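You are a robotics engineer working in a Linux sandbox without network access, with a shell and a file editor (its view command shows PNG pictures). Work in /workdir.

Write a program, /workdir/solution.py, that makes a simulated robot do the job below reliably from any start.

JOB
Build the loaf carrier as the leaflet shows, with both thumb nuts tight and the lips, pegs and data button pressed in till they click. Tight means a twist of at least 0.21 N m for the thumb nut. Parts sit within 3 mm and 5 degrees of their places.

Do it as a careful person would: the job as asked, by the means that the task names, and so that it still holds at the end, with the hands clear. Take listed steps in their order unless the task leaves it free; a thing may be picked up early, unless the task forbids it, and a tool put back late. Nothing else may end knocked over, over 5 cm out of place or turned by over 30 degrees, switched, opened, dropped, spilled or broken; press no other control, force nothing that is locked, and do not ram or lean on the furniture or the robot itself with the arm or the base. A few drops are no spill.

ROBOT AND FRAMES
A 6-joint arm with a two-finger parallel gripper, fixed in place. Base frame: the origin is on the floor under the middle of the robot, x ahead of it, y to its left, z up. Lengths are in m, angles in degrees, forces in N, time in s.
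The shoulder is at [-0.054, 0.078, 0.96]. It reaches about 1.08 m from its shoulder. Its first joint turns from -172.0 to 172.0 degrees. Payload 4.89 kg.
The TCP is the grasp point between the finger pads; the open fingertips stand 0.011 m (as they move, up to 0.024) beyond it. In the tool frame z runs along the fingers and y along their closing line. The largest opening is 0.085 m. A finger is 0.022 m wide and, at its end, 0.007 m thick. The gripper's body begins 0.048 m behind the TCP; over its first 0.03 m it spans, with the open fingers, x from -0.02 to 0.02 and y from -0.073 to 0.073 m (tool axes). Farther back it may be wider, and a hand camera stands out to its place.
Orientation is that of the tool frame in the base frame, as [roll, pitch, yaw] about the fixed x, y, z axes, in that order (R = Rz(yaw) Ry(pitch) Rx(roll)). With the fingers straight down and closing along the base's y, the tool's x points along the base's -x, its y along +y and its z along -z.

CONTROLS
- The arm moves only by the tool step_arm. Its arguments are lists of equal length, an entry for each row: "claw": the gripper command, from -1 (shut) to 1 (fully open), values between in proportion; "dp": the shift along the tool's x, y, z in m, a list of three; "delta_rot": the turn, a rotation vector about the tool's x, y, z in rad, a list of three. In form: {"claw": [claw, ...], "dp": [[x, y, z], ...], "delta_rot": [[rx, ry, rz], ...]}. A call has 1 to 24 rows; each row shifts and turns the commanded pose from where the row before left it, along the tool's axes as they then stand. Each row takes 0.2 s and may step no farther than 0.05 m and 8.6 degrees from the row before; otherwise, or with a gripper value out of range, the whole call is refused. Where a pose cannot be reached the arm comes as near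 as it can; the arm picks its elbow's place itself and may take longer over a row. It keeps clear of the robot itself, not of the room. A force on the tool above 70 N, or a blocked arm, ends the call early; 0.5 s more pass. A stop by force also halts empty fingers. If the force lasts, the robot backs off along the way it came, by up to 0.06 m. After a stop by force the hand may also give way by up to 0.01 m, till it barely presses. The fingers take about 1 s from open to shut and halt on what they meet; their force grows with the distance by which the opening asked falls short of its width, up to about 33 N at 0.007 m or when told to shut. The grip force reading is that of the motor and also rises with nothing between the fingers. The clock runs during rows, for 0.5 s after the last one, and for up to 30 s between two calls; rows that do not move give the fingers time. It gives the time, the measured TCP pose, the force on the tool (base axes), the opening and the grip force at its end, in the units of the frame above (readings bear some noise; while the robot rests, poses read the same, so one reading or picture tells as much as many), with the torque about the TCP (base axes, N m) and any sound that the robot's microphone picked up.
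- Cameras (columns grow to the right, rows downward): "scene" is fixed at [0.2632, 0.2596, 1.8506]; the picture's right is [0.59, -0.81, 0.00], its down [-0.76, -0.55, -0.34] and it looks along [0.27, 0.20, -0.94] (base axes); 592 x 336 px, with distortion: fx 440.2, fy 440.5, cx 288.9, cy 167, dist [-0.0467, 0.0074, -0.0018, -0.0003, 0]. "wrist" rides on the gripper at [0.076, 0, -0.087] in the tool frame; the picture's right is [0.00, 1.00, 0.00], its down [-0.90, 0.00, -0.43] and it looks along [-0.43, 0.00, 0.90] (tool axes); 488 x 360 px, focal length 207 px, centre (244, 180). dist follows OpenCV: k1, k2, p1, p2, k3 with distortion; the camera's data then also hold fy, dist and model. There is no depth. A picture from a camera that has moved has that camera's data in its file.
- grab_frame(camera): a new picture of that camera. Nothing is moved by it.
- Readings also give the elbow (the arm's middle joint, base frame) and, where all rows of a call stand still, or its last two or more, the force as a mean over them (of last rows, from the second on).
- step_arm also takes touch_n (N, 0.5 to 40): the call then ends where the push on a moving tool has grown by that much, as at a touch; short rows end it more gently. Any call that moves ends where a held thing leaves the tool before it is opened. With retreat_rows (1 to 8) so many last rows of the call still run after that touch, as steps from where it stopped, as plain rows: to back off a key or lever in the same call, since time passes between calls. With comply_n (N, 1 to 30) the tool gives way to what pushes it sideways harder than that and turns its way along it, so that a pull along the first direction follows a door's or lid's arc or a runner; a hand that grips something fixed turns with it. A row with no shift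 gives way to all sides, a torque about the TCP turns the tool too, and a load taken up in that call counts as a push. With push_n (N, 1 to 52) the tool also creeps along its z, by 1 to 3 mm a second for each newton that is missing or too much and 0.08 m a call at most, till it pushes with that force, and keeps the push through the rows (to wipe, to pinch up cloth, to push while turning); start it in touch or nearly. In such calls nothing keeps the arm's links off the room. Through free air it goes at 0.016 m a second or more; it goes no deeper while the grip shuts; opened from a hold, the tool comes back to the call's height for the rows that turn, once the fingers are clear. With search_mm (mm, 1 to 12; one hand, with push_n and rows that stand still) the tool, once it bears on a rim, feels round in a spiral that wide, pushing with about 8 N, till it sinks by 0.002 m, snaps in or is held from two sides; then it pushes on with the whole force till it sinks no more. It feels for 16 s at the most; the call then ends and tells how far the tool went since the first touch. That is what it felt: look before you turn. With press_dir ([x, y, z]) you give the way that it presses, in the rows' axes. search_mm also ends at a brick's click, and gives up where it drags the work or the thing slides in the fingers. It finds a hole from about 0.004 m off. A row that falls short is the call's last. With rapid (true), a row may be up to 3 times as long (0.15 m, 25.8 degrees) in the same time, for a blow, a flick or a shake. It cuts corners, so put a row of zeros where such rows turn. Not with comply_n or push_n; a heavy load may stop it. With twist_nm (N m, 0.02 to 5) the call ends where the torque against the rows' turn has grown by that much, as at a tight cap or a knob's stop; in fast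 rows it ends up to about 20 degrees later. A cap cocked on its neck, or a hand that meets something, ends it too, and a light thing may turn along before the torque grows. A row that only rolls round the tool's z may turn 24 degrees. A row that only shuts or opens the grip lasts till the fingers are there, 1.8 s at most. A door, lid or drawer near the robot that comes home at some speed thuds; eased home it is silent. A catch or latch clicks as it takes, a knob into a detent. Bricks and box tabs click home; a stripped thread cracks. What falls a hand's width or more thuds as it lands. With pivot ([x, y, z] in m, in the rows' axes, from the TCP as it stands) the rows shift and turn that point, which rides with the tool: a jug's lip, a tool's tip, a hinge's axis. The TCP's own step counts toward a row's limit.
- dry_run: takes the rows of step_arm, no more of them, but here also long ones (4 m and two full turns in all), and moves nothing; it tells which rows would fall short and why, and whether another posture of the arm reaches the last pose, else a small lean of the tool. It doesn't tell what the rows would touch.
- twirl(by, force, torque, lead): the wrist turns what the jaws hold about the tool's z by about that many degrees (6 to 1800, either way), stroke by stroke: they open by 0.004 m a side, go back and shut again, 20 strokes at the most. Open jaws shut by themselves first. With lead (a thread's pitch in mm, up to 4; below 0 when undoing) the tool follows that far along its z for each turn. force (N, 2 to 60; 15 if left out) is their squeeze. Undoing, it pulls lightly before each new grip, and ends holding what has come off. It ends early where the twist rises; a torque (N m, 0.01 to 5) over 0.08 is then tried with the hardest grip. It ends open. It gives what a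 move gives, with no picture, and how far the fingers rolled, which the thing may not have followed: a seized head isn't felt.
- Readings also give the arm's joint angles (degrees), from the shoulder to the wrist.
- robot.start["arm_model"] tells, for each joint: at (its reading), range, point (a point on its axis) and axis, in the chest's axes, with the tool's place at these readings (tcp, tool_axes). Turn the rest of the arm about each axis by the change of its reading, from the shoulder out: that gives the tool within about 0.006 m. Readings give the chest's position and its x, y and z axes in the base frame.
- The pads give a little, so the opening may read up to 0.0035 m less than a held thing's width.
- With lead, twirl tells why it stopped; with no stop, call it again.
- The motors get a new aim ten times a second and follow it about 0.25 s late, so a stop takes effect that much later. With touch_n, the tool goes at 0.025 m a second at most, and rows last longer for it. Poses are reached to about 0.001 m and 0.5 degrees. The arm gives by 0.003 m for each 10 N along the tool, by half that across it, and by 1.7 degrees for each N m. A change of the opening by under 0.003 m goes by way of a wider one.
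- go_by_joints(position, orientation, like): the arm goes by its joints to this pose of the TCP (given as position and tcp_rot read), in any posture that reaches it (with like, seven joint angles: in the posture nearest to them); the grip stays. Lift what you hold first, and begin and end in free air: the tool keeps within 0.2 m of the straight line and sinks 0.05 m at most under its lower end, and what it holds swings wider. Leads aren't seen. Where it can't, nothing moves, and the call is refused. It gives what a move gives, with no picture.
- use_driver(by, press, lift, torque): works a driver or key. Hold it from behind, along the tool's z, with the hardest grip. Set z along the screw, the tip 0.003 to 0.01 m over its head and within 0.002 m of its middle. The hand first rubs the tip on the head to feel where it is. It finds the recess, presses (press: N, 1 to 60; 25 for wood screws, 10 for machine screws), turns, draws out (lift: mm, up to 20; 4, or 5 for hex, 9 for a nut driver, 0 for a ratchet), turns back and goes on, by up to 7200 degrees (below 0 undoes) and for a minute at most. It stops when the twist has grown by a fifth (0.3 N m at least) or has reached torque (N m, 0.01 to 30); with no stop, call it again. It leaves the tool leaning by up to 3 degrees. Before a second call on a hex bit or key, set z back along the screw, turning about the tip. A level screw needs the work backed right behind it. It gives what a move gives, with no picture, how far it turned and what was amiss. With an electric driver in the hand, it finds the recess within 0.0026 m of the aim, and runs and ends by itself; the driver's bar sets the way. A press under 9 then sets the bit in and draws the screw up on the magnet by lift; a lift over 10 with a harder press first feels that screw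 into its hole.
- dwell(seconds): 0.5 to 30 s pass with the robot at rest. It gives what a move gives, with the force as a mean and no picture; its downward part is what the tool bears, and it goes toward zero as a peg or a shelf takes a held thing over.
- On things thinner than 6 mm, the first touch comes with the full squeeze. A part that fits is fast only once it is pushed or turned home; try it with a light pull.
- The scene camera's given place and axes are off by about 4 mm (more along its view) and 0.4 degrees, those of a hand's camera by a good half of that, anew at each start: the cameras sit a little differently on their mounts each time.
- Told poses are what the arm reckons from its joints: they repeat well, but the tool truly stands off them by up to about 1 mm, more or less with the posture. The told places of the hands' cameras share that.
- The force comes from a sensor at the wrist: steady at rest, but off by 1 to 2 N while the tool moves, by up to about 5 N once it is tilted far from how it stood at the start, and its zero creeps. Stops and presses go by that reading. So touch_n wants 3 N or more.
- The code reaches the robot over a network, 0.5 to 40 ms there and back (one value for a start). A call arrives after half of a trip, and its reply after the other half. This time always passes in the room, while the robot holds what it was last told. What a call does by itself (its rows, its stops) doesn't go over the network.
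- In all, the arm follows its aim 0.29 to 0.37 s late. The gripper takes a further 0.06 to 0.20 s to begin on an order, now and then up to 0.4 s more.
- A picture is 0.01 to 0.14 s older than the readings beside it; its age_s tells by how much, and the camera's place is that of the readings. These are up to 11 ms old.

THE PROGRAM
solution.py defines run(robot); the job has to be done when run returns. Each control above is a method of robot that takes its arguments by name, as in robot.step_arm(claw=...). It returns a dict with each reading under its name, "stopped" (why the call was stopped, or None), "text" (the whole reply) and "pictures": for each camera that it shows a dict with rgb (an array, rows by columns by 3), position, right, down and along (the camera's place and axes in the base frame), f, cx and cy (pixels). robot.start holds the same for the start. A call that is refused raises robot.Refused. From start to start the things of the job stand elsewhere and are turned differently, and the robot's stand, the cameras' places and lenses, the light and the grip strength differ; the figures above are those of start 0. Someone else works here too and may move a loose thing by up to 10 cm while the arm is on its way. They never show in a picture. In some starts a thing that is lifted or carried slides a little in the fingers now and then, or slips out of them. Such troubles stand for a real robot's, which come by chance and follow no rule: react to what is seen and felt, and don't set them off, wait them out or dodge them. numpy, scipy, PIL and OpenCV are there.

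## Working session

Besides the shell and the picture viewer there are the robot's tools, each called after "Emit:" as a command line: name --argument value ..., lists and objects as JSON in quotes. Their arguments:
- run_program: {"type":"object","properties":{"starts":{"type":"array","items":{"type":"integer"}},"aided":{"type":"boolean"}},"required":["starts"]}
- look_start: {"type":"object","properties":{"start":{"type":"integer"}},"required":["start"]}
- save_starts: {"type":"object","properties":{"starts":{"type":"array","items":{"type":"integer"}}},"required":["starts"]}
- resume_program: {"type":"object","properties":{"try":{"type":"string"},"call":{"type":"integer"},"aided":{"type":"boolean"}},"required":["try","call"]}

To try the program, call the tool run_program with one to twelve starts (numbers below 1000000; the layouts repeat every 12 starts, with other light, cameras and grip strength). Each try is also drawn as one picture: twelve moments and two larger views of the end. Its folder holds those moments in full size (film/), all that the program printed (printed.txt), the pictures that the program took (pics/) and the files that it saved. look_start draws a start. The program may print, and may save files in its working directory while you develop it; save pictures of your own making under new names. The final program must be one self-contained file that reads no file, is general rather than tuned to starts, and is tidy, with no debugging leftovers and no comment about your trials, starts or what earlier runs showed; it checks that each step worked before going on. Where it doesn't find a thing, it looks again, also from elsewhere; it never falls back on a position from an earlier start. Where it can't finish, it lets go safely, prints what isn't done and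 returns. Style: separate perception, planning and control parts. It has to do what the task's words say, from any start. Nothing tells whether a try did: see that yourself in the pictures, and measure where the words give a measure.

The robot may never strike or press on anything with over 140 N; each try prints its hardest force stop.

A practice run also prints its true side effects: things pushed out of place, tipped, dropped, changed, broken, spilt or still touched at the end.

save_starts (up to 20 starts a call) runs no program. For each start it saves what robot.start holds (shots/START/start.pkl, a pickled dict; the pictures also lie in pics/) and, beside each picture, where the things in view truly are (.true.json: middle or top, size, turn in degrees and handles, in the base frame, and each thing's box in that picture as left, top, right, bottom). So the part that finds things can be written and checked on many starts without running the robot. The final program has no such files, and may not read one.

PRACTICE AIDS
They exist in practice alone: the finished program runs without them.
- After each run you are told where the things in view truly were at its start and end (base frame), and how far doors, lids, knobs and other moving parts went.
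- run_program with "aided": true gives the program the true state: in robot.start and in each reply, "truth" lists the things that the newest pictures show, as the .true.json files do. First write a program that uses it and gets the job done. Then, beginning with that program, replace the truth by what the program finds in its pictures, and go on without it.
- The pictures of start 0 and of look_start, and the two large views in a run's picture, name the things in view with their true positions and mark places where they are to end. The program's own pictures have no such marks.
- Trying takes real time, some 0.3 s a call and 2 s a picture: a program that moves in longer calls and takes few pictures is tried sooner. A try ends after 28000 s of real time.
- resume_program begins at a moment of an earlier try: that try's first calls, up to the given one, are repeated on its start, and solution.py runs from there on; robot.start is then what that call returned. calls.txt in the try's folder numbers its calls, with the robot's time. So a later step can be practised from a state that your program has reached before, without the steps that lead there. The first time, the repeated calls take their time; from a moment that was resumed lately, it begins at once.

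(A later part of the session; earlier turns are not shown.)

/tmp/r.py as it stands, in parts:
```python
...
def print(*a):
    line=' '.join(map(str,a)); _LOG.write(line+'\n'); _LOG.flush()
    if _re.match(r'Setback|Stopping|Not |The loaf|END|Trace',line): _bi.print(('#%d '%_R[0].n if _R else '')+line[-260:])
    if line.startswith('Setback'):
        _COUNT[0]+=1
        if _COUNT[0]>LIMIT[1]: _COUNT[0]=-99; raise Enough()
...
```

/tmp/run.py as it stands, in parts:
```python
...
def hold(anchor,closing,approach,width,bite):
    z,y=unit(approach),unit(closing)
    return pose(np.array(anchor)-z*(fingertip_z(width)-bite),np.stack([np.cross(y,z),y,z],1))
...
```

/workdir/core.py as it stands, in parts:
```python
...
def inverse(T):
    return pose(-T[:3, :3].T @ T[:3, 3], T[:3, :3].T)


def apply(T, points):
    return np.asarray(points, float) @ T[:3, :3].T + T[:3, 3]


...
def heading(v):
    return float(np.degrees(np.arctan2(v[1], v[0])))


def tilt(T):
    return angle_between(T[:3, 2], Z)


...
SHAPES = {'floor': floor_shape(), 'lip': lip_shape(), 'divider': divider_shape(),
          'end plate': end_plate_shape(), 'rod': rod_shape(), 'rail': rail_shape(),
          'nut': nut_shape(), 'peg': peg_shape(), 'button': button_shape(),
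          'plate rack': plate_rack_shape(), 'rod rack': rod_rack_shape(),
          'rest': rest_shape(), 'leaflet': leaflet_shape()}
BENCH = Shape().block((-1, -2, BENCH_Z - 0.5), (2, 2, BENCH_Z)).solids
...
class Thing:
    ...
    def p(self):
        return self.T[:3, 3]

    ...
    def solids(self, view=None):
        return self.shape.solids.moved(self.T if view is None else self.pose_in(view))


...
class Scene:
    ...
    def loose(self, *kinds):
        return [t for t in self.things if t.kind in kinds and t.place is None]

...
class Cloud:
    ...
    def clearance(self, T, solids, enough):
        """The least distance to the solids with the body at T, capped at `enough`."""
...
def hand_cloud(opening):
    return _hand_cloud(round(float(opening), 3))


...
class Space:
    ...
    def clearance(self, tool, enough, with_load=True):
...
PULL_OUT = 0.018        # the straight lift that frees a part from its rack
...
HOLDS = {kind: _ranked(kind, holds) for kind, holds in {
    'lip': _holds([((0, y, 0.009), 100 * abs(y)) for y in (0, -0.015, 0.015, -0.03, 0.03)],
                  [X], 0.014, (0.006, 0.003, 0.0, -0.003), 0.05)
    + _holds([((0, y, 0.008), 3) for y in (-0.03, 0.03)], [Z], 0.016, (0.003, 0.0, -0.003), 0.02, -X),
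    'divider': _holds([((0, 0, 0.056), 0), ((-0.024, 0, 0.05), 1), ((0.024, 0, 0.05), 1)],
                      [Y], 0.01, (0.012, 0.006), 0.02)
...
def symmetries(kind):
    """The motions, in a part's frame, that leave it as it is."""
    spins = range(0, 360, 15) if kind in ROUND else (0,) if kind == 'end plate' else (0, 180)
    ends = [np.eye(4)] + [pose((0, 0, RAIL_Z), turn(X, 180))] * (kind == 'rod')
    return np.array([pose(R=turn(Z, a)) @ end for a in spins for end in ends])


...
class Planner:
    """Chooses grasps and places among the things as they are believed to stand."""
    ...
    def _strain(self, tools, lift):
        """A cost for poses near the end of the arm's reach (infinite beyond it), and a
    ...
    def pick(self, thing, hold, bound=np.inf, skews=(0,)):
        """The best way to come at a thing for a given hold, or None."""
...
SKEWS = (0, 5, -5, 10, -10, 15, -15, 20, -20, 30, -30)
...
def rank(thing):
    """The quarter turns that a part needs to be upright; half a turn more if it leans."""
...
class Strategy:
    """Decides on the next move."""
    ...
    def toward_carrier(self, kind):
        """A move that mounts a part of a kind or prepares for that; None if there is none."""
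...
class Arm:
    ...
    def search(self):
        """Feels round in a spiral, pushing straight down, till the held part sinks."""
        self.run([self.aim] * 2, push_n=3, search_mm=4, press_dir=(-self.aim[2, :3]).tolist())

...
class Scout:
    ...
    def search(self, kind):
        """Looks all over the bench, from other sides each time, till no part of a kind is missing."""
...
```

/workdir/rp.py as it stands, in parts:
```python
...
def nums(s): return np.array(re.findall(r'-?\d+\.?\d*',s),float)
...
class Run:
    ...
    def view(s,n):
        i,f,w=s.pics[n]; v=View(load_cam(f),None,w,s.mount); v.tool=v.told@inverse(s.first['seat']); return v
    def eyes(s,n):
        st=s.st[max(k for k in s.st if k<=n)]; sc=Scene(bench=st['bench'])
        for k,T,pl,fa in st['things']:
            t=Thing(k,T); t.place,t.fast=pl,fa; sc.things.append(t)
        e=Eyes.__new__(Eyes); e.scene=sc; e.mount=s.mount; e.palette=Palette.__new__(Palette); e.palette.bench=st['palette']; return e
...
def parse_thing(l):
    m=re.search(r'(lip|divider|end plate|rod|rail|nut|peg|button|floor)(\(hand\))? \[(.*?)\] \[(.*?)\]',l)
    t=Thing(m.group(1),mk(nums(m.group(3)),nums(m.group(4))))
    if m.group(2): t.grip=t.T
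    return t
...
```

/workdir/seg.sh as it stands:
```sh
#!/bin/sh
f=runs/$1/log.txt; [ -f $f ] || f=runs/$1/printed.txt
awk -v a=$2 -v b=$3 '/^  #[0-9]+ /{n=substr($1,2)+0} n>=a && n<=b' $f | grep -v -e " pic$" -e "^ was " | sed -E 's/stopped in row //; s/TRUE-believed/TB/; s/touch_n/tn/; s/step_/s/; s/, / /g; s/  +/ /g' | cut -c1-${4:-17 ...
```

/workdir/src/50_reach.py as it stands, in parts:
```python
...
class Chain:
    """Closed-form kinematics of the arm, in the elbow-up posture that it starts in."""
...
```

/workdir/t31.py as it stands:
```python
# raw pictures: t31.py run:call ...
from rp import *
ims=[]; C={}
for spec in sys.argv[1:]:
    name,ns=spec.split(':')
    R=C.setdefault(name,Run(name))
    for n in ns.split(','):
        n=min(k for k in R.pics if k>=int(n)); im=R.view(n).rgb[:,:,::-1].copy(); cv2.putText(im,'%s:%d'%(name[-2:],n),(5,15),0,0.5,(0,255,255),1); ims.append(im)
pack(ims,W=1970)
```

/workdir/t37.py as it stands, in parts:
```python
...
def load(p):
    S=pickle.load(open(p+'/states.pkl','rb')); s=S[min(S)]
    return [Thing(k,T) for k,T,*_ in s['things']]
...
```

View /workdir/v/a.png

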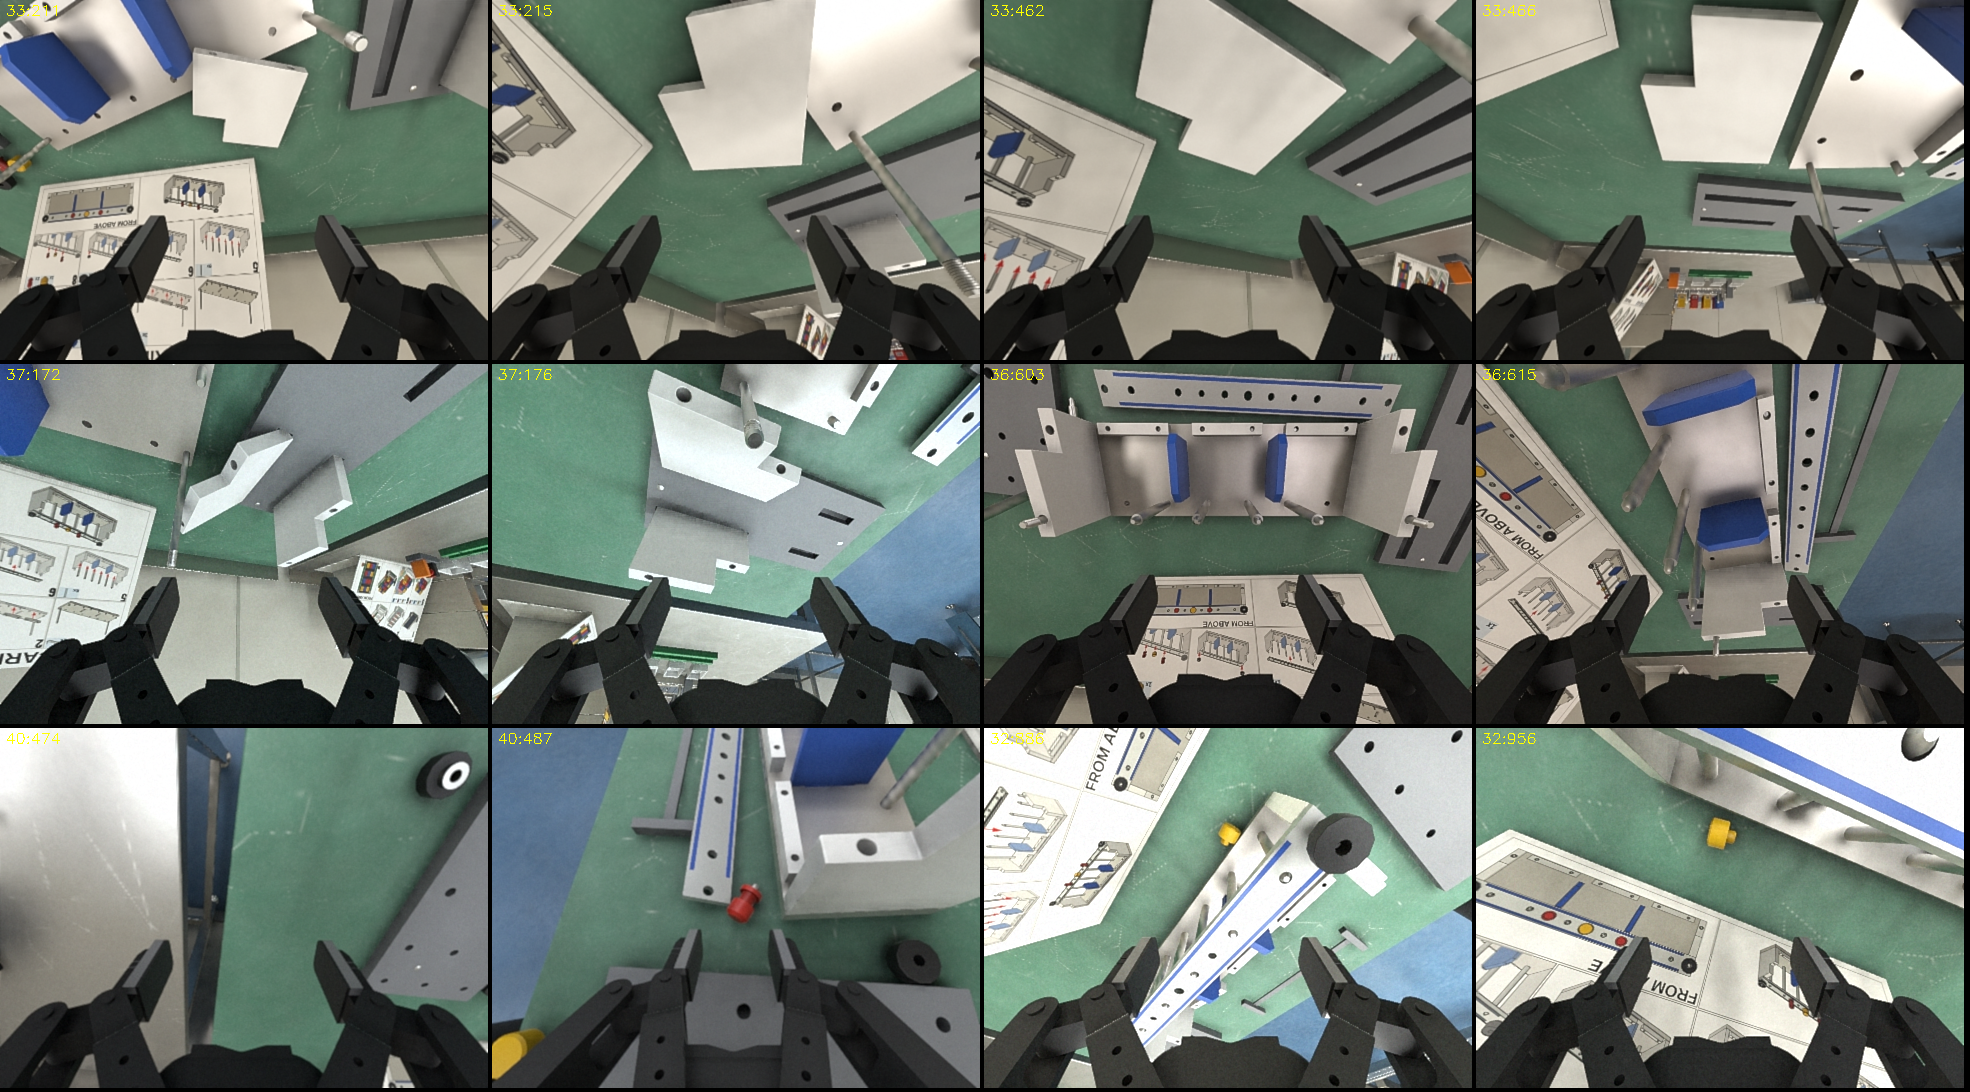

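```bash
cd /workdir && cat rp.py | head -60; ./seg.sh 030_start140 484 500 150; ./seg.sh 030_start132 976 1000 150
```

```text
# replay helpers for logged runs
from dv import *
import pickle,re,os,sys
def nums(s): return np.array(re.findall(r'-?\d+\.?\d*',s),float)
def mk(p,e): return pose(p/1000,Rotation.from_euler('xyz',e,True).as_matrix())
class Run:
    def __init__(s,name):
        s.name=name; s.L=open(f'runs/{name}/log.txt').read().split('\n'); s.st=pickle.load(open(f'runs/{name}/states.pkl','rb'))
        files=sorted(glob.glob(f'runs/{name}/pics/*_wrist.png'),key=lambda f:int(os.path.basename(f).split('_')[0]))[1:]
        s.pics={}; w=85.3; k=0
        for i,l in enumerate(s.L):
            m=re.search(r' w(\d+\.\d)',l)
            if m and l.startswith('  #'): w=float(m.group(1))
            if l.endswith(' pic') and k<len(files): s.pics[int(l.split()[0][1:])]=(i,files[k],w/1000); k+=1
        s.first=s.st[min(s.st)]; s.mount=Mount(); s.mount.error=s.first['mount']
    def view(s,n):
        i,f,w=s.pics[n]; v=View(load_cam(f),None,w,s.mount); v.tool=v.told@inverse(s.first['seat']); return v
    def eyes(s,n):
        st=s.st[max(k for k in s.st if k<=n)]; sc=Scene(bench=st['bench'])
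        for k,T,pl,fa in st['things']:
            t=Thing(k,T); t.place,t.fast=pl,fa; sc.things.append(t)
        e=Eyes.__new__(Eyes); e.scene=sc; e.mount=s.mount; e.palette=Palette.__new__(Palette); e.palette.bench=st['palette']; return e
    def hovers(s):
        for n,(i,f,w) in s.pics.items():
            if i+3<len(s.L) and s.L[i+2].startswith(' hand ') and s.L[i+3].startswith(' floor'):
                m=re.match(r' hand slid=\w+ (.*)\(hand\) \[(.*?)\] \[(.*?)\]',s.L[i+2]); kind=m.group(1); G=mk(nums(m.group(2)),nums(m.group(3)))
                m=re.match(r' floor \S+ floor \[(.*?)\] \[(.*?)\]',s.L[i+3]); F=mk(nums(m.group(1)),nums(m.group(2)))
                lefts=[]
                for l in s.L[i+4:i+40]:
                    if l.startswith(' left'): lefts.append(float(l.split()[1]))
                    if 'SEARCH' in l: lefts.append('S')
                    if l.endswith('pic'): break
                yield n,kind,G,F,lefts
def parse_thing(l):
    m=re.search(r'(lip|divider|end plate|rod|rail|nut|peg|button|floor)(\(hand\))? \[(.*?)\] \[(.*?)\]',l)
    t=Thing(m.group(1),mk(nums(m.group(3)),nums(m.group(4))))
    if m.group(2): t.grip=t.T
    return t
CM=np.array([(0,0,0),(0,160,0),(255,255,255),(150,150,150),(60,60,60),(0,0,255),(0,255,255),(255,0,0),(255,0,255),(0,128,255)],np.uint8)
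 track peg [542.3 280.8 749.9] [ -3.1 -90. 65.9] m0.54 TRUE none
 reconsidered True peg [542.3 280.8 749.9] [ -3.1 -90. 65.9] m0.54 TRUE none (3.1s)
== t948 #484 CARRY peg [542.3 280.8 749.9] [ -3.1 -90. 65.9] m0.54 -> rod rack cost 16.5 lean 45 open 42
 #485 t964 s24 [526.5 235.1 901.3] [156.6 -29.9 139.9] F[0.9 -0.4 1.4] T[0.01 0.09 0.06] w42.5 
 #486 t967 s12 [531.9 215.6 797.3] [179.5 -45.1 93.6] F[0.0 -0.7 2.6] T[-0.09 -0.03 0.0] w42.5 
 track peg [542.7 280.2 749.9] [179.3 90. 60.6] m0.64 TRUE none
 #488 t968 s2 [530.6 223.1 789.6] [179.6 -45.1 91.6] F[0.3 -1.0 1.8] T[0.03 -0.01 0.04] w42.5 
 #489 t970 s7 tn=8 [529.6 246.6 765. ] [179.6 -45.1 91.7] F[-0.1 -0.6 1.5] T[0.01 -0.04 -0.02] w42.5 
 #490 t972 s1 [529.7 246.3 765.1] [179.6 -45.1 91.6] F[1.3 -1.4 2.4] T[-0.05 0.01 0.03] w22.3 
 #491 t974 s6 [529.3 247.1 782.4] [179.6 -45.1 91.6] F[0.1 -0.2 1.3] T[-0.04 -0.02 -0.01] w22.1 
 #492 t975 s4 [529.3 247.1 789.4] [179.6 -45.1 91.6] F[-0.1 -0.8 1.5] T[-0.01 -0.05 -0.03] w22.1 
 #493 t976 s4 [529.3 246.8 796.7] [179.6 -45.1 91.6] F[-0.2 -1.2 1.3] T[0.06 -0.05 -0.04] w22.1 
 #494 t978 s4 [529.3 247.2 803.2] [179.6 -45.1 91.6] F[-0.1 -0.3 1.9] T[-0.07 -0.05 -0.03] w22.1 
 #495 t980 s4 [529.2 247.2 809.7] [179.6 -45.1 91.6] F[0.3 -0.1 0.4] T[0.03 0.01 0.01] w22.1 
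Setback: the peg is held askew.
 #496 t981 s3 [529.2 247.2 809.7] [179.6 -45.1 91.6] F[0.4 -0.1 0.9] T[0.0 0.02 0.02] w22.1 
 #497 t983 s6 [529.1 247.3 859.3] [179.6 -45.1 91.6] F[0.3 -0.6 1.8] T[-0.04 -0.01 0.02] w22.1 
Setback: there is no free way.
 #498 t985 s3 [529.1 247.2 859.3] [179.6 -45.1 91.6] F[0.7 0.0 1.6] T[-0.06 0.04 0.06] w22.1 
 #499 t987 s6 [528.9 247.1 908.1] [179.6 -45.1 91.6] F[-0.2 -0.4 0.8] T[0.03 -0.04 -0.04] w22.1 
Setback: there is no free way.
 #500 t988 s3 [528.9 247.1 907.9] [179.6 -45.1 91.6] F[-0.1 -0.6 0.9] T[0.06 -0.03 -0.04] w22.1 
 #976 t2066 s20 [722.8 312.9 937.6] [-179.8 6.9 -51.6] F[-2.0 -0.2 0.6] T[0.03 -0.31 -0.02] w85.1 
 track button [742.7 297. 756.1] [-180. 0. 176.] m0.43 TRUE none
 reconsidered True button [749.7 300.4 751.6] [91.8 90. 0. ] m0.70 TRUE none
 found 
== t2066 #977 CARRY button [749.7 300.4 751.6] [91.8 90. 0. ] m0.70 -> bench cost 16.7 lean 70 open 46
 #978 t2086 s11 [773.9 275.5 814.7] [164.5 19.3 -66.9] F[-2.4 -0.2 1.2] T[0.02 -0.41 -0.07] w46.4 
 track button [749.2 300.5 751.6] [ 90. -75. -1.4] m0.78 TRUE none
 #980 t2088 s2 [769.2 277.4 804.4] [164.5 19.3 -66.9] F[-2.1 -0.4 1.1] T[0.07 -0.37 -0.07] w46.4 
 #981 t2090 s7 tn=8 [756.2 283.8 773.2] [164.4 19.3 -66.9] F[-2.2 -1.0 1.1] T[0.13 -0.38 -0.11] w46.4 
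 #982 t2091 s1 [756.2 283.8 773.4] [164.5 19.3 -66.9] F[-2.2 -0.7 1.4] T[0.12 -0.39 -0.11] w26.4 
 #983 t2093 s6 [756.3 283.9 791.6] [164.5 19.3 -66.9] F[-2.3 -0.2 0.4] T[0.06 -0.35 -0.09] w26.4 
 #984 t2094 s4 [756.4 283.7 798.3] [164.5 19.3 -66.9] F[-2.5 -0.4 0.2] T[0.08 -0.38 -0.09] w26.4 
 #985 t2096 s4 [756.1 283.7 805.4] [164.5 19.3 -66.9] F[-2.5 -0.3 0.3] T[0.06 -0.38 -0.09] w26.4 
 #986 t2097 s4 [756.3 284. 811.6] [164.5 19.3 -66.9] F[-2.9 -0.5 0.8] T[0.1 -0.46 -0.12] w26.4 
 #987 t2099 s4 [756.3 283.8 818.7] [164.5 19.3 -66.9] F[-2.5 -0.6 0.6] T[0.1 -0.4 -0.12] w26.4 
Setback: the button is held askew.
 #988 t2100 s3 [756.3 283.8 818.7] [164.5 19.3 -66.9] F[-2.5 -0.3 0.7] T[0.05 -0.39 -0.1] w26.4 
 #989 t2106 s23 [796.4 18.8 832.6] [164.0 19.2 -178.4] F[-0.8 0.1 1.3] T[-0.05 -0.08 -0.04] w26.4 
 #990 t2110 s24 tn=4 [796.3 19. 773.2] [164.0 19.2 -178.4] F[-0.5 0.3 1.8] T[-0.06 -0.11 -0.05] w26.4 18: touch 
 #991 t2111 s1 [796.3 19. 773.2] [164.0 19.2 -178.4] F[-0.7 0.1 0.9] T[-0.03 -0.12 -0.05] w34.8 
 #992 t2113 s6 [781.8 6.3 814.1] [164.0 19.2 -178.4] F[-0.6 0.4 0.2] T[-0.04 -0.11 -0.06] w34.8 
Setback: the button has been put down unsteadily.
== t2113 #992 REVIEW [811. 26. 753.]
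 #993 t2117 s16 [805.5 -40.2 958.3] [179.7 -5.8 87.0] F[-1.8 0.3 -0.1] T[-0.02 -0.27 -0.04] w85.1 
 #995 t2120 s12 [797.5 40.4 859.9] [179.8 42.1 131.7] F[-0.9 1.6 -1.9] T[-0.3 -0.21 0.05] w85.1 
 #997 t2124 s12 [851.5 8.4 860.4] [179.9 6.3 156.7] F[-1.8 0.8 0.4] T[-0.1 -0.27 0.01] w85.1 
 #999 t2128 s15 [820.1 42.9 867.7] [-179.7 19.3 -123.2] F[-0.8 -0.4 0.5] T[0.07 -0.15 -0.03] w85.1 
 track button [817.5 30.6 753.3] [ 116.5 -73.1 -117.2] m0.41 TRUE none
 reconsidered True button [817.2 29.4 751.1] [-24.1 -90. 0. ] m0.76 TRUE none
 found 
Stopping: dev limit
```

```bash
cd /workdir && sed -n 95,150p src/50_reach.py; sed -n 1,25p t25.py
```

```text
        count = np.bincount(self.label)
        self.centres = np.stack([np.bincount(self.label, c) / count for c in points.T], 1)
        self.radii = np.zeros(len(count))
        np.maximum.at(self.radii, self.label,
                      np.linalg.norm(points - self.centres[self.label], axis=1))
        self.middle = points.mean(axis=0)
        self.size = np.linalg.norm(points - self.middle, axis=1).max()

    def clearance(self, T, solids, enough):
        """The least distance to the solids with the body at T, capped at `enough`."""
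        solids = solids.near(apply(T, self.middle), self.size + enough)
        close = solids.distances(apply(T, self.centres)) - self.radii < enough
        if not close.any():
            return enough
        points = apply(T, self.points[close.any(axis=0)[self.label]])
        return min(enough, solids.subset(close.any(axis=1)).distance(points).min())


@lru_cache(maxsize=64)
def _hand_cloud(opening):
    fingers = finger_solids(opening)
    slim = fingers.frames[:, 2, 3] > fingertip_z(opening) - 0.03
    return Cloud(np.vstack([fingers.subset(slim).skin(0.004), fingers.subset(~slim).skin(0.007),
                            PALM.skin(0.009), CAMERA_BODY.skin(0.007)]))


def hand_cloud(opening):
    return _hand_cloud(round(float(opening), 3))


@lru_cache(maxsize=None)
def part_cloud(kind):
    return Cloud(SHAPES[kind].skin)


LEAST_SPARE = 0.004


class Space:
    """The free space for the hand, with a given opening and load, among some things."""

    def __init__(self, chain, things, opening, load=None):
        self.chain, self.hand, self.load = chain, hand_cloud(opening), load
        self.solids = Solids.join([BENCH] + [t.solids() for t in things if t is not load])

    def opened(self, opening):
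        other = copy.copy(self)
        other.hand = hand_cloud(opening)
        return other

    def clearance(self, tool, enough, with_load=True):
        q, spare = self.chain.joints(tool)
        if spare[0] < 0:
            return -1.0
        arm = self.solids.distance(self.chain.balls(q)[0]).min() - self.chain.BALL
        least = min(arm, self.hand.clearance(tool, self.solids, enough))
# a dropped part lying at random: is there a way to get it mounted?
from t13 import *
import core
kind=sys.argv[1]; rng=np.random.default_rng(1)
for trial in range(int(sys.argv[2])):
    s=12+trial%12; sc=world(s); c=Chain(start); P=Planner(c,sc.things); S=Strategy(P,sc); log=[]; t0=time.time()
    d=S.drag()
    if d: sc.set_floor(d.poses[-1])
    for k in PLACES:
        for t in sc.loose(k)[(k==kind):][:(rng.integers(len(PLACES[k])) if k==kind else 9)]: sc.mount(t,sc.free_places(k)[0],True)
        if k==kind: break
    t=sc.loose(kind)[0]; home=t.middle[:2]
    while True:
        p=home+(sc.floor.p[:2]-home)*rng.uniform(0,1.1)+rng.normal(0,0.04,2)
        up=RESTS[kind][rng.integers(len(RESTS[kind]))][0]
        lev=levels(p,sc.things,0.012)[-1]
        t.T=resting(kind,up,p,rng.uniform(0,360),lev)
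        if overlap(t,sc.things)<0.001 and within(sc.bench,p)>0.03 and is_borne(t,sc.things):
            if len(sys.argv)<4: break
            way=turn(Z,heading(t.T[:3,2])+90 if rolls(t) else rng.uniform(0,360))@X*rng.choice([-1,1])
            for n in range(300):
                t.T=shifted(t.T,0.001*way)
                if overlap(t,sc.things)>0.0012: break
            t.T=shifted(t.T,-0.001*way); p=t.middle[:2]
            if n<299 and within(sc.bench,p)>0.03 and is_borne(t,sc.things): break
```

```bash
cd /workdir && cat > t38.py <<'EOF'
# planner at a dumped state: t38.py run call kind
from rp import *
import time
start=pickle.load(open(sorted(glob.glob('shots/*/start.pkl'))[0],'rb'))
def state(name,n):
    R=Run(name); e=R.eyes(n); sc=e.scene
    P=Planner(Chain(start),sc.things); return R,e,sc,P,Strategy(P,sc)
def show(t): return '%s %s tilt %.0f yaw %.0f'%(t.kind,(t.middle*1000).round(),tilt(t.T),heading(t.T[:3,0]))
if __name__=='__main__':
    R,e,sc,P,S=state(sys.argv[1],int(sys.argv[2])); kind=sys.argv[3]
    print('floor',show(sc.floor))
    for t in sc.loose(kind):
        t0=time.time(); ok=[(h,p) for h in HOLDS[kind] for p in [P.pick(t,h,np.inf,SKEWS)] if p]
        print(show(t),'rank',rank(t),'picks',len(ok),[(round(h.lean),round(h.cost+p.cost,1)) for h,p in ok[:8]],'%.0fs'%(time.time()-t0))
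    t0=time.time(); m=S.toward_carrier(kind); print(m and (show(m.thing),m.cost,m.hold.lean,m.site.base and m.site.base.kind),'%.0fs'%(time.time()-t0))
EOF
python3 t38.py 030_start136 645 rail; python3 t38.py 030_start136 700 rail; python3 t38.py 030_start136 461 rod;  python3 t38.py 030_start141 413 rod; grep -n "chest position" -A1 start0/*.txt 2>/dev/null | head -3; sed -n 1,30p src/50_reach.py
```

```text
floor floor [723. 358. 819.] tilt 0 yaw 7
rail [618. 373. 744.] tilt 0 yaw 5 rank 0.0 picks 0 [] 3s
None 0s
floor floor [723. 358. 819.] tilt 0 yaw 7
rail [615. 424. 744.] tilt 0 yaw 5 rank 0.0 picks 0 [] 3s
None 0s
floor floor [723. 359. 819.] tilt 0 yaw 7
rod [1002.  998.  746.] tilt 90 yaw -0 rank 1.0 picks 0 [] 0s
rod [720. 132. 746.] tilt 90 yaw 3 rank 1.0 picks 0 [] 7s
None 7s
floor floor [581. 120. 819.] tilt 0 yaw 0
rod [592.  -3. 762.] tilt 90 yaw -49 rank 1.0 picks 0 [] 11s
None 24s
# ======================================================================
# Planning, part 1: what the arm can reach and where it can pass
# ======================================================================

class Chain:
    """Closed-form kinematics of the arm, in the elbow-up posture that it starts in."""

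    ELBOW_FOLD = 150.0      # folded further, or with the wrist nearer the column than ...
    COLUMN_ROOM = 0.13      # ... this, the arm meets itself

    def __init__(self, start):
        model = start['arm_model']
        real = [i for i, axis in enumerate(model['axis']) if any(axis)]
        points, axes = np.array(model['point'])[real], unit(np.array(model['axis'])[real])
        across = lambda d: np.linalg.norm(d - (d @ axes[1]) * axes[1])
        self.base = points[0] + start['chest position']
        self.upper, self.fore = across(points[2] - points[1]), across(points[3] - points[2])
        self.offset = (points[4] - points[0]) @ axes[1]
        self.wrist = (points[4] - points[5]) @ axes[4]
        self.hand = (model['tcp'] - points[4]) @ axes[5]
        limits = np.array(model['range'])[real] + (4.0, -4.0)
        limits[2, 1], limits[4] = self.ELBOW_FOLD, (20.0, 160.0)
        self.limits = np.radians(limits)

    @staticmethod
    def _plane(q1):
        """The unit vectors along and across the arm's plane."""
        c, s = np.cos(q1), np.sin(q1)
        return np.stack([c, s, 0 * c], -1), np.stack([-s, c, 0 * c], -1)
```

```bash
cd /workdir && cat > t39.py <<'EOF'
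from t38 import *
R,e,sc,P,S=state('030_start136',645); t=sc.loose('rail')[0]
print([(round(h.lean),(h.tool[:3,3]*1000).round(1).tolist(),round(h.purchase*1000,1)) for h in HOLDS['rail'] if h.lean<1])
for h in [h for h in HOLDS['rail'] if h.lean<1 and h.tool[2,3]>0.02][:3]:
  for Sy in symmetries('rail'):
    tool=t.T@Sy@h.tool
    print((tool[:3,3]*1000).round(), P._strain(tool[None],PULL_OUT), [(o.kind,round(1000*hand_cloud(0.046).clearance(tool,o.solids(),0.01),1)) for o in sc.things if hand_cloud(0.046).clearance(tool,o.solids(),0.01)<0.005], 1000*hand_cloud(0.046).clearance(tool,BENCH,0.01))
EOF
python3 t39.py; python3 t31.py 030_start136:455,459 030_start141:403,405,409,411,655,664 030_start132:226,228,238,240 && echo ok
```

```text
[(0, [0.0, 0.0, 18.7], np.float64(11.0)), (0, [0.0, 0.0, 22.7], np.float64(8.0)), (0, [0.0, 0.0, 24.7], np.float64(6.0)), (0, [0.0, -20.0, 18.7], np.float64(11.0)), (0, [0.0, 20.0, 18.7], np.float64(11.0)), (0, [0.0, -20.0, 22.7], np.float64(8.0)), (0, [0.0, 20.0, 22.7], np.float64(8.0)), (0, [0.0, -20.0, 24.7], np.float64(6.0)), (0, [0.0, 20.0, 24.7], np.float64(6.0))]
[618. 373. 762.] [0.18776393] [('floor', np.float64(-1.2)), ('lip', np.float64(0.8)), ('rail', np.float64(3.0))] 0.4694870167890608
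[618. 373. 762.] [0.12639534] [('floor', np.float64(-1.2)), ('lip', np.float64(0.8)), ('rail', np.float64(3.0))] 0.4694870167890608
[618. 373. 764.] [0.18776393] [('floor', np.float64(-1.2)), ('lip', np.float64(0.8)), ('rail', np.float64(3.0))] 2.4694870167890626
[618. 373. 764.] [0.12639534] [('floor', np.float64(-1.2)), ('lip', np.float64(0.8)), ('rail', np.float64(3.0))] 2.4694870167890626
[620. 353. 762.] [0.18483217] [('floor', np.float64(-0.3)), ('lip', np.float64(1.7)), ('rail', np.float64(3.0))] 0.4694869945249813
[617. 393. 762.] [0.1235338] [('floor', np.float64(-2.0)), ('divider', np.float64(-0.3)), ('lip', np.float64(0.3)), ('rail', np.float64(3.0))] 0.46948703905314026
ok
```

View /workdir/v/a.png

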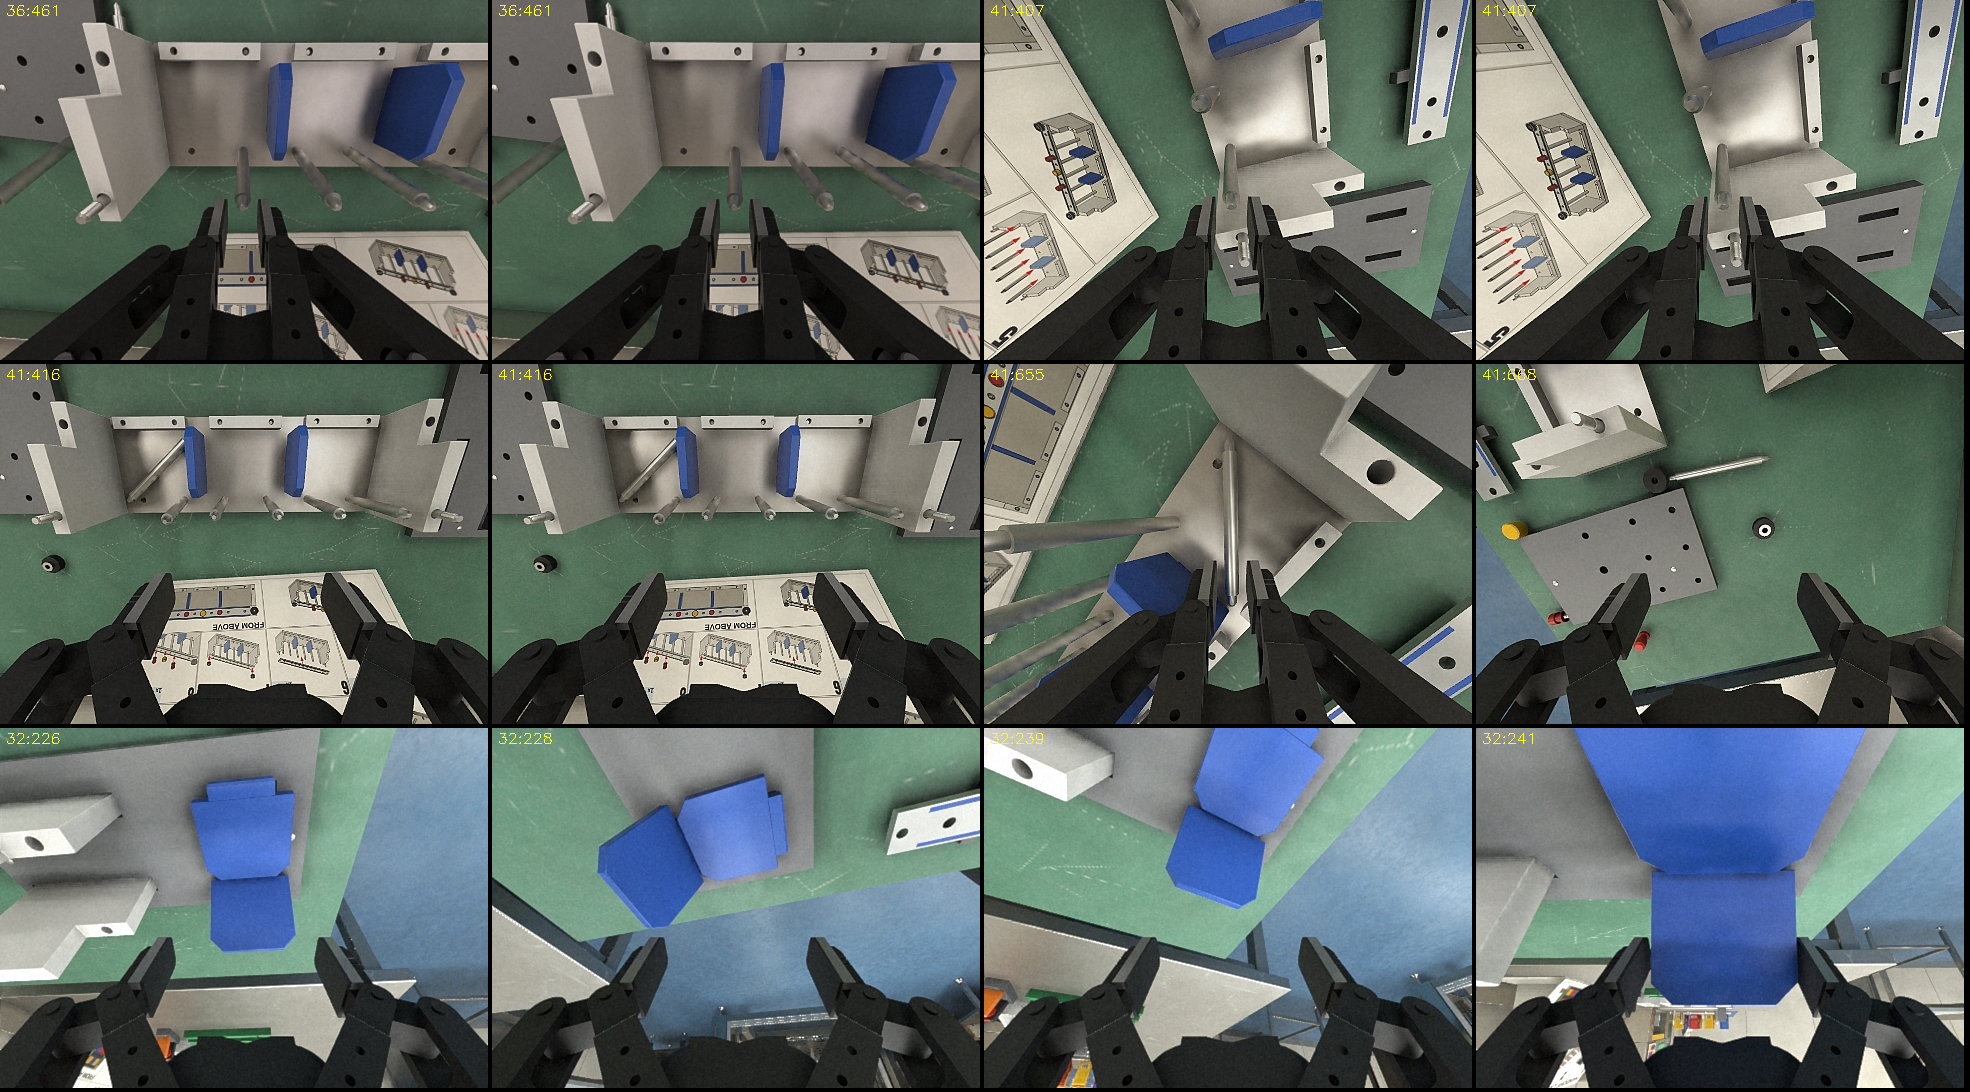

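```bash
cd /workdir && ./seg.sh 030_start141 652 660 150 | grep -v "s[0-9]* \[" ; ./seg.sh 030_start141 677 745 140 | grep -E "CARRY|hand|track|Setback|left|thud|recons|found|SEARCH"; echo; ./seg.sh 030_start136 286 298 150 | grep -E "CARRY|track|Setback|recons|found"
```

```text
 track rod [615.7 -50.8 778.2] [-179.9 90. -49.8] m0.51 TB [ 5.6 -2.6 -15.2] yaw 41.0 tilt 90
 reconsidered True rod [615.7 -50.8 778.2] [-179.9 90. -49.8] m0.51 TB [ 5.6 -2.6 -15.2] yaw 41.0 tilt 90 (3.6s)
== t1550 #653 CARRY rod [615.7 -50.8 778.2] [-179.9 90. -49.8] m0.51 -> rod rack cost 9.8 lean 70 open 18
 track rod [617.3 -47. 778.2] [-90. 75. 39.9] m0.50 TB [ 3.9 -6.5 -15.2] yaw 41.0 tilt 90
 #657 t1562 s7 tn=8 [567.3 8.2 786.1] [-163.8 -19.3 -55.6] F[-0.4 0.0 0.0] T[0.01 -0.03 0.0] w18.4 
 hand slid=True rod(hand) [65.7 0.2 40.5] [-179.9 -79.4 180. ] m0.33 TB [ 3.7 -4.4 1.9] yaw 39.0 tilt 90
Setback: the rod cannot be put down as it is held.
 hand slid=False nut(hand) [ 3.4 -0. 36.4] [180. -15.1 180. ] m0.73 TB [0.6 0.6 1.1] yaw -173.0 tilt 0
 hand slid=False nut(hand) [ 3.4 -0.1 36.5] [ 180. -15.1 -180. ] m0.81 TB [-1.2 0.1 1. ] yaw 67.0 tilt 0
 left -1.4
 track nut [ 766.9 -321.6 740. ] [ 0. 0. -30.] m0.82 TB [ 0.1 -0.4 -0.5] yaw 67.0 tilt 0
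== t1627 #690 CARRY rod [ 645.5 -123.4 746. ] [ 5.1 90. 0. ] m0.62 -> rod rack cost 8.3 lean 55 open 28
 track rod [ 645.4 -120.1 746. ] [-179.7 90. 173.7] m0.58 TB [-1. -1.2 -0. ] yaw -95.0 tilt 90
 hand slid=True rod(hand) [ 58.3 0.1 107.2] [-180. -44.7 -180. ] m0.52 TB [-3.8 -0.3 23.1] yaw -96.0 tilt 90
 hand slid=True rod(hand) [79.7 -0.1 99.2] [180. -55.9 180. ] m0.36 TB [-9.5 8. 12.2] yaw -101.0 tilt 10 (2.0s)
 hand slid=True rod(hand) [ 36.3 -0. 124.5] [180. -32. 180.] m0.30 TB [-26.4 25.1 -6.8] yaw -100.0 tilt 2
 hand slid=True rod(hand) [80. -0.4 98.5] [179.9 -57. 179.9] m0.36 TB [-8.2 7.2 14.4] yaw -102.0 tilt 22
 hand slid=True rod(hand) [ 42.6 -0.4 120.2] [179.9 -35.4 179.9] m0.33 TB [-23.3 21.5 -6.6] yaw -100.0 tilt 3
Setback: the rod keeps moving in the fingers.
 hand slid=True rod(hand) [80.2 -0.7 98.4] [179.9 -56.3 179.8] m0.43 TB [-7. 6.6 13.1] yaw -102.0 tilt 19
 hand slid=False rod(hand) [80.2 -1.1 98.5] [179.8 -56.3 179.8] m0.46 TB [-10.2 9.2 9.5] yaw -101.0 tilt 2
 left 1.9
 track rod [ 565.6 -277.3 755.9] [ 0. -0. -45.] m0.07 TB [-52.6 42.3 -51.9] yaw -129.0 tilt 90
Setback: the rod is not seen as it was put.
 track rod [ 561.8 -278.2 755.9] [ 0. -0. -45.] m0.14 TB [-48.8 43.2 -51.9] yaw -129.0 tilt 90
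 reconsidered True rod [ 472.6 -193.8 761.9] [42.5 90. 0. ] m0.55 TB [-2.4 -2.1 0.1] yaw -129.0 tilt 90 (1.6s)
 found 
== t1684 #724 CARRY rod [ 472.6 -193.8 761.9] [42.5 90. 0. ] m0.55 -> rod rack cost 8.3 lean 55 open 28
 track rod [ 474.8 -192.3 761.9] [180. 90. 136.5] m0.59 TB [-3.9 -2.8 0.1] yaw -129.0 tilt 90
 hand slid=True rod(hand) [ 41. 0. 123.4] [-180. -36.1 180. ] m0.44 TB [-7.7 3.8 38.4] yaw -132.0 tilt 90
 hand slid=True rod(hand) [ 51.1 -0.1 117.6] [180. -44.6 180. ] m0.38 TB [-25.3 23.3 8.6] yaw -148.0 tilt 161 (1.9s)
 hand slid=True rod(hand) [ 64. -0.1 119.7] [180. -48.8 180. ] m0.44 TB [-23.9 21.5 14.2] yaw -149.0 tilt 170
 hand slid=False rod(hand) [ 64. -0.1 119.7] [180. -48.8 179.9] m0.43 TB [-23.9 22.2 12.1] yaw -149.0 tilt 174
 left -0.5
 #742 t1716 s1 [ 532.2 -244.4 882.3] [179.6 48.6 134.3] F[-0.3 -0.5 -0.5] T[-0.02 -0.02 0.06] w19.6 heard=thud
 #743 t1718 s6 [ 508.5 -219.9 911.7] [179.6 48.6 134.3] F[-0.4 -0.6 -0.1] T[0.03 -0.02 0.05] w20.0 heard=thud thud
 track rod [ 565.9 -278.7 755.9] [ 0. -0. -45.] m0.10 TB [ 64.1 309.7 1.1] yaw -73.0 tilt 7
Setback: the rod is not seen as it was put.
== t1718 #744 CARRY rail [406. 125.5 751.7] [-0. 0. -0.] m0.96 -> floor cost 0.3 lean 0 open 56

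 track rod [661.6 127.9 746. ] [ 0.2 90. 3.2] m0.61 TB [1.5 1.1 0. ] yaw 93.0 tilt 90
 reconsidered True rod [661.6 127.9 746. ] [ 0.2 90. 3.2] m0.61 TB [1.5 1.1 0. ] yaw 93.0 tilt 90 (2.8s)
== t552 #286 CARRY rod [714. 87.9 756. ] [-0. 0. -0.5] m0.66 -> floor cost 0.0 lean 0 open 28
 track rod [713.4 87.3 756. ] [-0. 0. -0.5] m0.14 TB [-15.5 -21.3 -3. ] yaw -102.0 tilt 26
Setback: the rod does not look as expected.
 track rod [711.7 84.8 756. ] [-0. 0. -0.5] m0.15 TB [-13.7 -18.8 -3. ] yaw -102.0 tilt 26
 reconsidered True rod [681. 46. 862.9] [-180. 25.9 -128.1] m0.48 TB [1.4 0.1 0.3] yaw -102.0 tilt 26
 track rod [773.9 29.8 755.9] [ 0. 0. -0.5] m0.60 TB [1.1 0.2 0.1] yaw -90.0 tilt 0
 reconsidered True rod [773.9 29.8 755.9] [ 0. 0. -0.5] m0.60 TB [1.1 0.2 0.1] yaw -90.0 tilt 0
 track rod [774.6 88.4 756. ] [-0. 0. -0.5] m0.27 TB [17.4 2.6 -1. ] yaw -81.0 tilt 16
 reconsidered False rod [774.6 88.4 756. ] [-0. 0. -0.5] m0.27 TB [17.4 2.6 -1. ] yaw -81.0 tilt 16
 track rod [661.6 129.5 745.9] [ 0.4 90. 2.5] m0.63 TB [1.4 0.4 0.1] yaw 93.0 tilt 90
 reconsidered True rod [661.6 129.5 745.9] [ 0.4 90. 2.5] m0.63 TB [1.4 0.4 0.1] yaw 93.0 tilt 90 (1.7s)
 found 
```

```bash
cd /workdir && cat > t40.py <<'EOF'
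# crosswise held rods: list updates
from rp import *
def cases():
    for name in sorted(os.path.basename(p) for p in glob.glob('runs/030_*')+glob.glob('runs/028_*')+glob.glob('runs/02[123]_*')):
        R=Run(name); first=None
        for n,(i,f,w) in R.pics.items():
            if i+2<len(R.L) and R.L[i+1].startswith(' was rod') :
                c=next(x for x in R.L[i::-1] if 'CARRY' in x); lean=float(re.search(r'lean (\d+)',c).group(1))
                if lean<35 or 'rod [' not in c or tilt(parse_thing(c).T)<60: continue
                if not first or first[0]!=c: first=(c,parse_thing(R.L[i+1]).T)
                yield R,n,lean,first[1],parse_thing(R.L[i+1]).T,parse_thing(R.L[i+2]).T,R.L[i+2]
if __name__=='__main__':
    for R,n,lean,G0,was,now,l in cases():
        m=re.search(r'believed \[(.*?)\]',l); v=R.view(n)
        true=apply(v.tool@now,SHAPES['rod'].middle)+nums(m.group(1))/1000; loc=apply(inverse(v.tool),true)
        print(R.name[1:3],R.name[9:],n,'L%.0f'%lean,'slid' if 'slid=True' in l else '    ',re.search(r' m(\S+)',l).group(1),'true-G0',((loc-apply(G0,SHAPES['rod'].middle))*1000).round(),'true-now',((loc-apply(now,SHAPES['rod'].middle))*1000).round())
EOF
python3 t40.py | awk '{k=$1 $2 $4; printf "%s | ", $0; if (NR%2==0) print ""}' | sed -E 's/ +/ /g; s/true-//g; s/\. / /g; s/\.\]/]/g'
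```

```text
22 19 499 L70 0.71 G0 [ 3 -0 0] now [ 1 -0 -0] | 22 19 514 L70 0.65 G0 [ 2 -0 -0] now [ 1 -0 -0] | 
22 19 516 L70 0.65 G0 [1 0 1] now [-0 0 1] | 28 101 428 L55 0.58 G0 [ 1 -0 1] now [ 1 -0 -0] | 
28 101 430 L55 0.67 G0 [-1 -1 0] now [-1 -1 -1] | 28 112 375 L55 slid 0.51 G0 [1 2 0] now [ 6 1 -6] | 
28 112 377 L55 slid 0.46 G0 [-0 2 1] now [1 2 1] | 28 112 379 L55 0.38 G0 [-0 2 0] now [1 2 1] | 
28 112 391 L55 slid 0.37 G0 [-32 0 18] now [-27 0 9] | 28 112 403 L55 slid 0.34 G0 [-32 1 19] now [-6 1 5] | 
28 112 405 L55 slid 0.71 G0 [-31 0 19] now [ 4 0 -5] | 28 112 407 L55 0.73 G0 [-31 0 19] now [ 4 0 -5] | 
28 114 500 L70 slid 0.30 G0 [ 5 -9 8] now [-6 -9 -1] | 28 114 503 L70 slid 0.49 G0 [12 -4 19] now [-13 -3 -11] | 
28 114 505 L70 slid 0.47 G0 [13 -3 18] now [ 5 -3 -23] | 28 114 507 L70 slid 0.58 G0 [12 -3 18] now [ 7 -2 -33] | 
28 114 509 L70 slid 0.72 G0 [11 -3 19] now [ 8 -3 -39] | 28 114 512 L70 0.73 G0 [12 -2 19] now [ 9 -3 -39] | 
28 114 625 L55 0.63 G0 [1 0 1] now [ 1 -0 -0] | 28 114 627 L55 0.61 G0 [-1 -0 0] now [-1 -0 -1] | 
28 117 372 L70 0.65 G0 [ 1 -0 -1] now [-0 -0 -1] | 28 117 374 L70 0.71 G0 [ 1 -0 0] now [ 0 -0 -0] | 
28 118 490 L45 0.54 G0 [-0 -0 0] now [-0 0 -0] | 28 118 493 L45 0.52 G0 [-0 -0 0] now [ 0 -0 -0] | 
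28 118 502 L45 0.49 G0 [-1 1 0] now [-1 1 -0] | 28 118 604 L70 0.37 G0 [-1 1 1] now [-0 1 -0] | 
28 118 606 L70 slid 0.32 G0 [-1 1 1] now [-1 1 5] | 28 118 626 L70 slid 0.51 G0 [ 0 0 -0] now [-18 0 -21] | 
28 118 628 L70 slid 0.45 G0 [-0 -1 0] now [-22 -1 -34] | 28 118 630 L70 slid 0.38 G0 [ 1 -0 0] now [-31 -0 -43] | 
28 118 632 L70 0.57 G0 [ 0 -0 0] now [-32 -1 -42] | 28 118 654 L55 0.56 G0 [0 0 1] now [ 0 0 -0] | 
28 118 656 L55 0.53 G0 [-0 0 0] now [-1 0 -1] | 30 132 589 L45 slid 0.39 G0 [-3 10 2] now [-15 10 9] | 
30 132 706 L55 0.70 G0 [1 0 1] now [ 1 -0 -0] | 30 132 708 L55 0.70 G0 [-0 -0 1] now [-1 -0 -0] | 
30 132 739 L55 0.54 G0 [-0 -1 -0] now [-0 -1 -1] | 30 132 741 L55 0.63 G0 [-2 -1 0] now [-1 -0 -0] | 
30 134 358 L55 0.70 G0 [ 0 -0 0] now [ 0 -0 -0] | 30 134 391 L70 0.57 G0 [ 0 -0 0] now [ 1 -0 -0] | 
30 134 393 L70 0.63 G0 [ 0 -1 0] now [ 1 -1 0] | 30 135 590 L55 0.67 G0 [-1 -1 1] now [-0 -0 -0] | 
30 135 592 L55 0.61 G0 [-0 -0 1] now [-0 -0 -0] | 30 136 436 L55 0.62 G0 [1 2 1] now [1 2 0] | 
30 136 438 L55 0.65 G0 [-1 2 1] now [-2 1 1] | 30 140 346 L55 0.61 G0 [ 1 -1 0] now [ 0 -1 -1] | 
30 140 348 L55 0.71 G0 [-1 -0 1] now [-1 0 -0] | 30 140 378 L55 0.65 G0 [ 1 -0 1] now [ 0 -0 1] | 
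30 140 380 L55 0.66 G0 [-1 0 1] now [-1 1 0] | 30 141 331 L55 0.58 G0 [-1 -1 -2] now [-1 -1 -1] | 
30 141 381 L70 0.57 G0 [ 1 -1 0] now [ 1 -1 -1] | 30 141 383 L70 0.65 G0 [-1 -0 0] now [-1 -0 -0] | 
30 141 660 L70 slid 0.33 G0 [ 2 -0 17] now [ 6 -1 0] | 30 141 697 L55 slid 0.52 G0 [ 1 -1 0] now [ 16 -1 -17] | 
30 141 699 L55 slid 0.36 G0 [-1 -1 0] now [ 0 -1 -17] | 30 141 701 L55 slid 0.30 G0 [-1 -1 0] now [ 26 -1 -26] | 
30 141 703 L55 slid 0.36 G0 [-0 -1 0] now [ 2 -1 -18] | 30 141 705 L55 slid 0.33 G0 [-1 -1 1] now [ 23 -1 -23] | 
30 141 708 L55 slid 0.43 G0 [-1 -1 1] now [ 0 -0 -16] | 30 141 710 L55 0.46 G0 [-1 -1 1] now [ -0 -1 -17] | 
30 141 731 L55 slid 0.44 G0 [ 3 -2 1] now [ 29 -2 -27] | 30 141 733 L55 slid 0.38 G0 [ 0 -1 0] now [ 23 -1 -27] | 
30 141 735 L55 slid 0.44 G0 [ 0 -2 0] now [ 13 -2 -33] | 30 141 737 L55 0.43 G0 [-0 -1 0] now [ 12 -1 -32] | 
```

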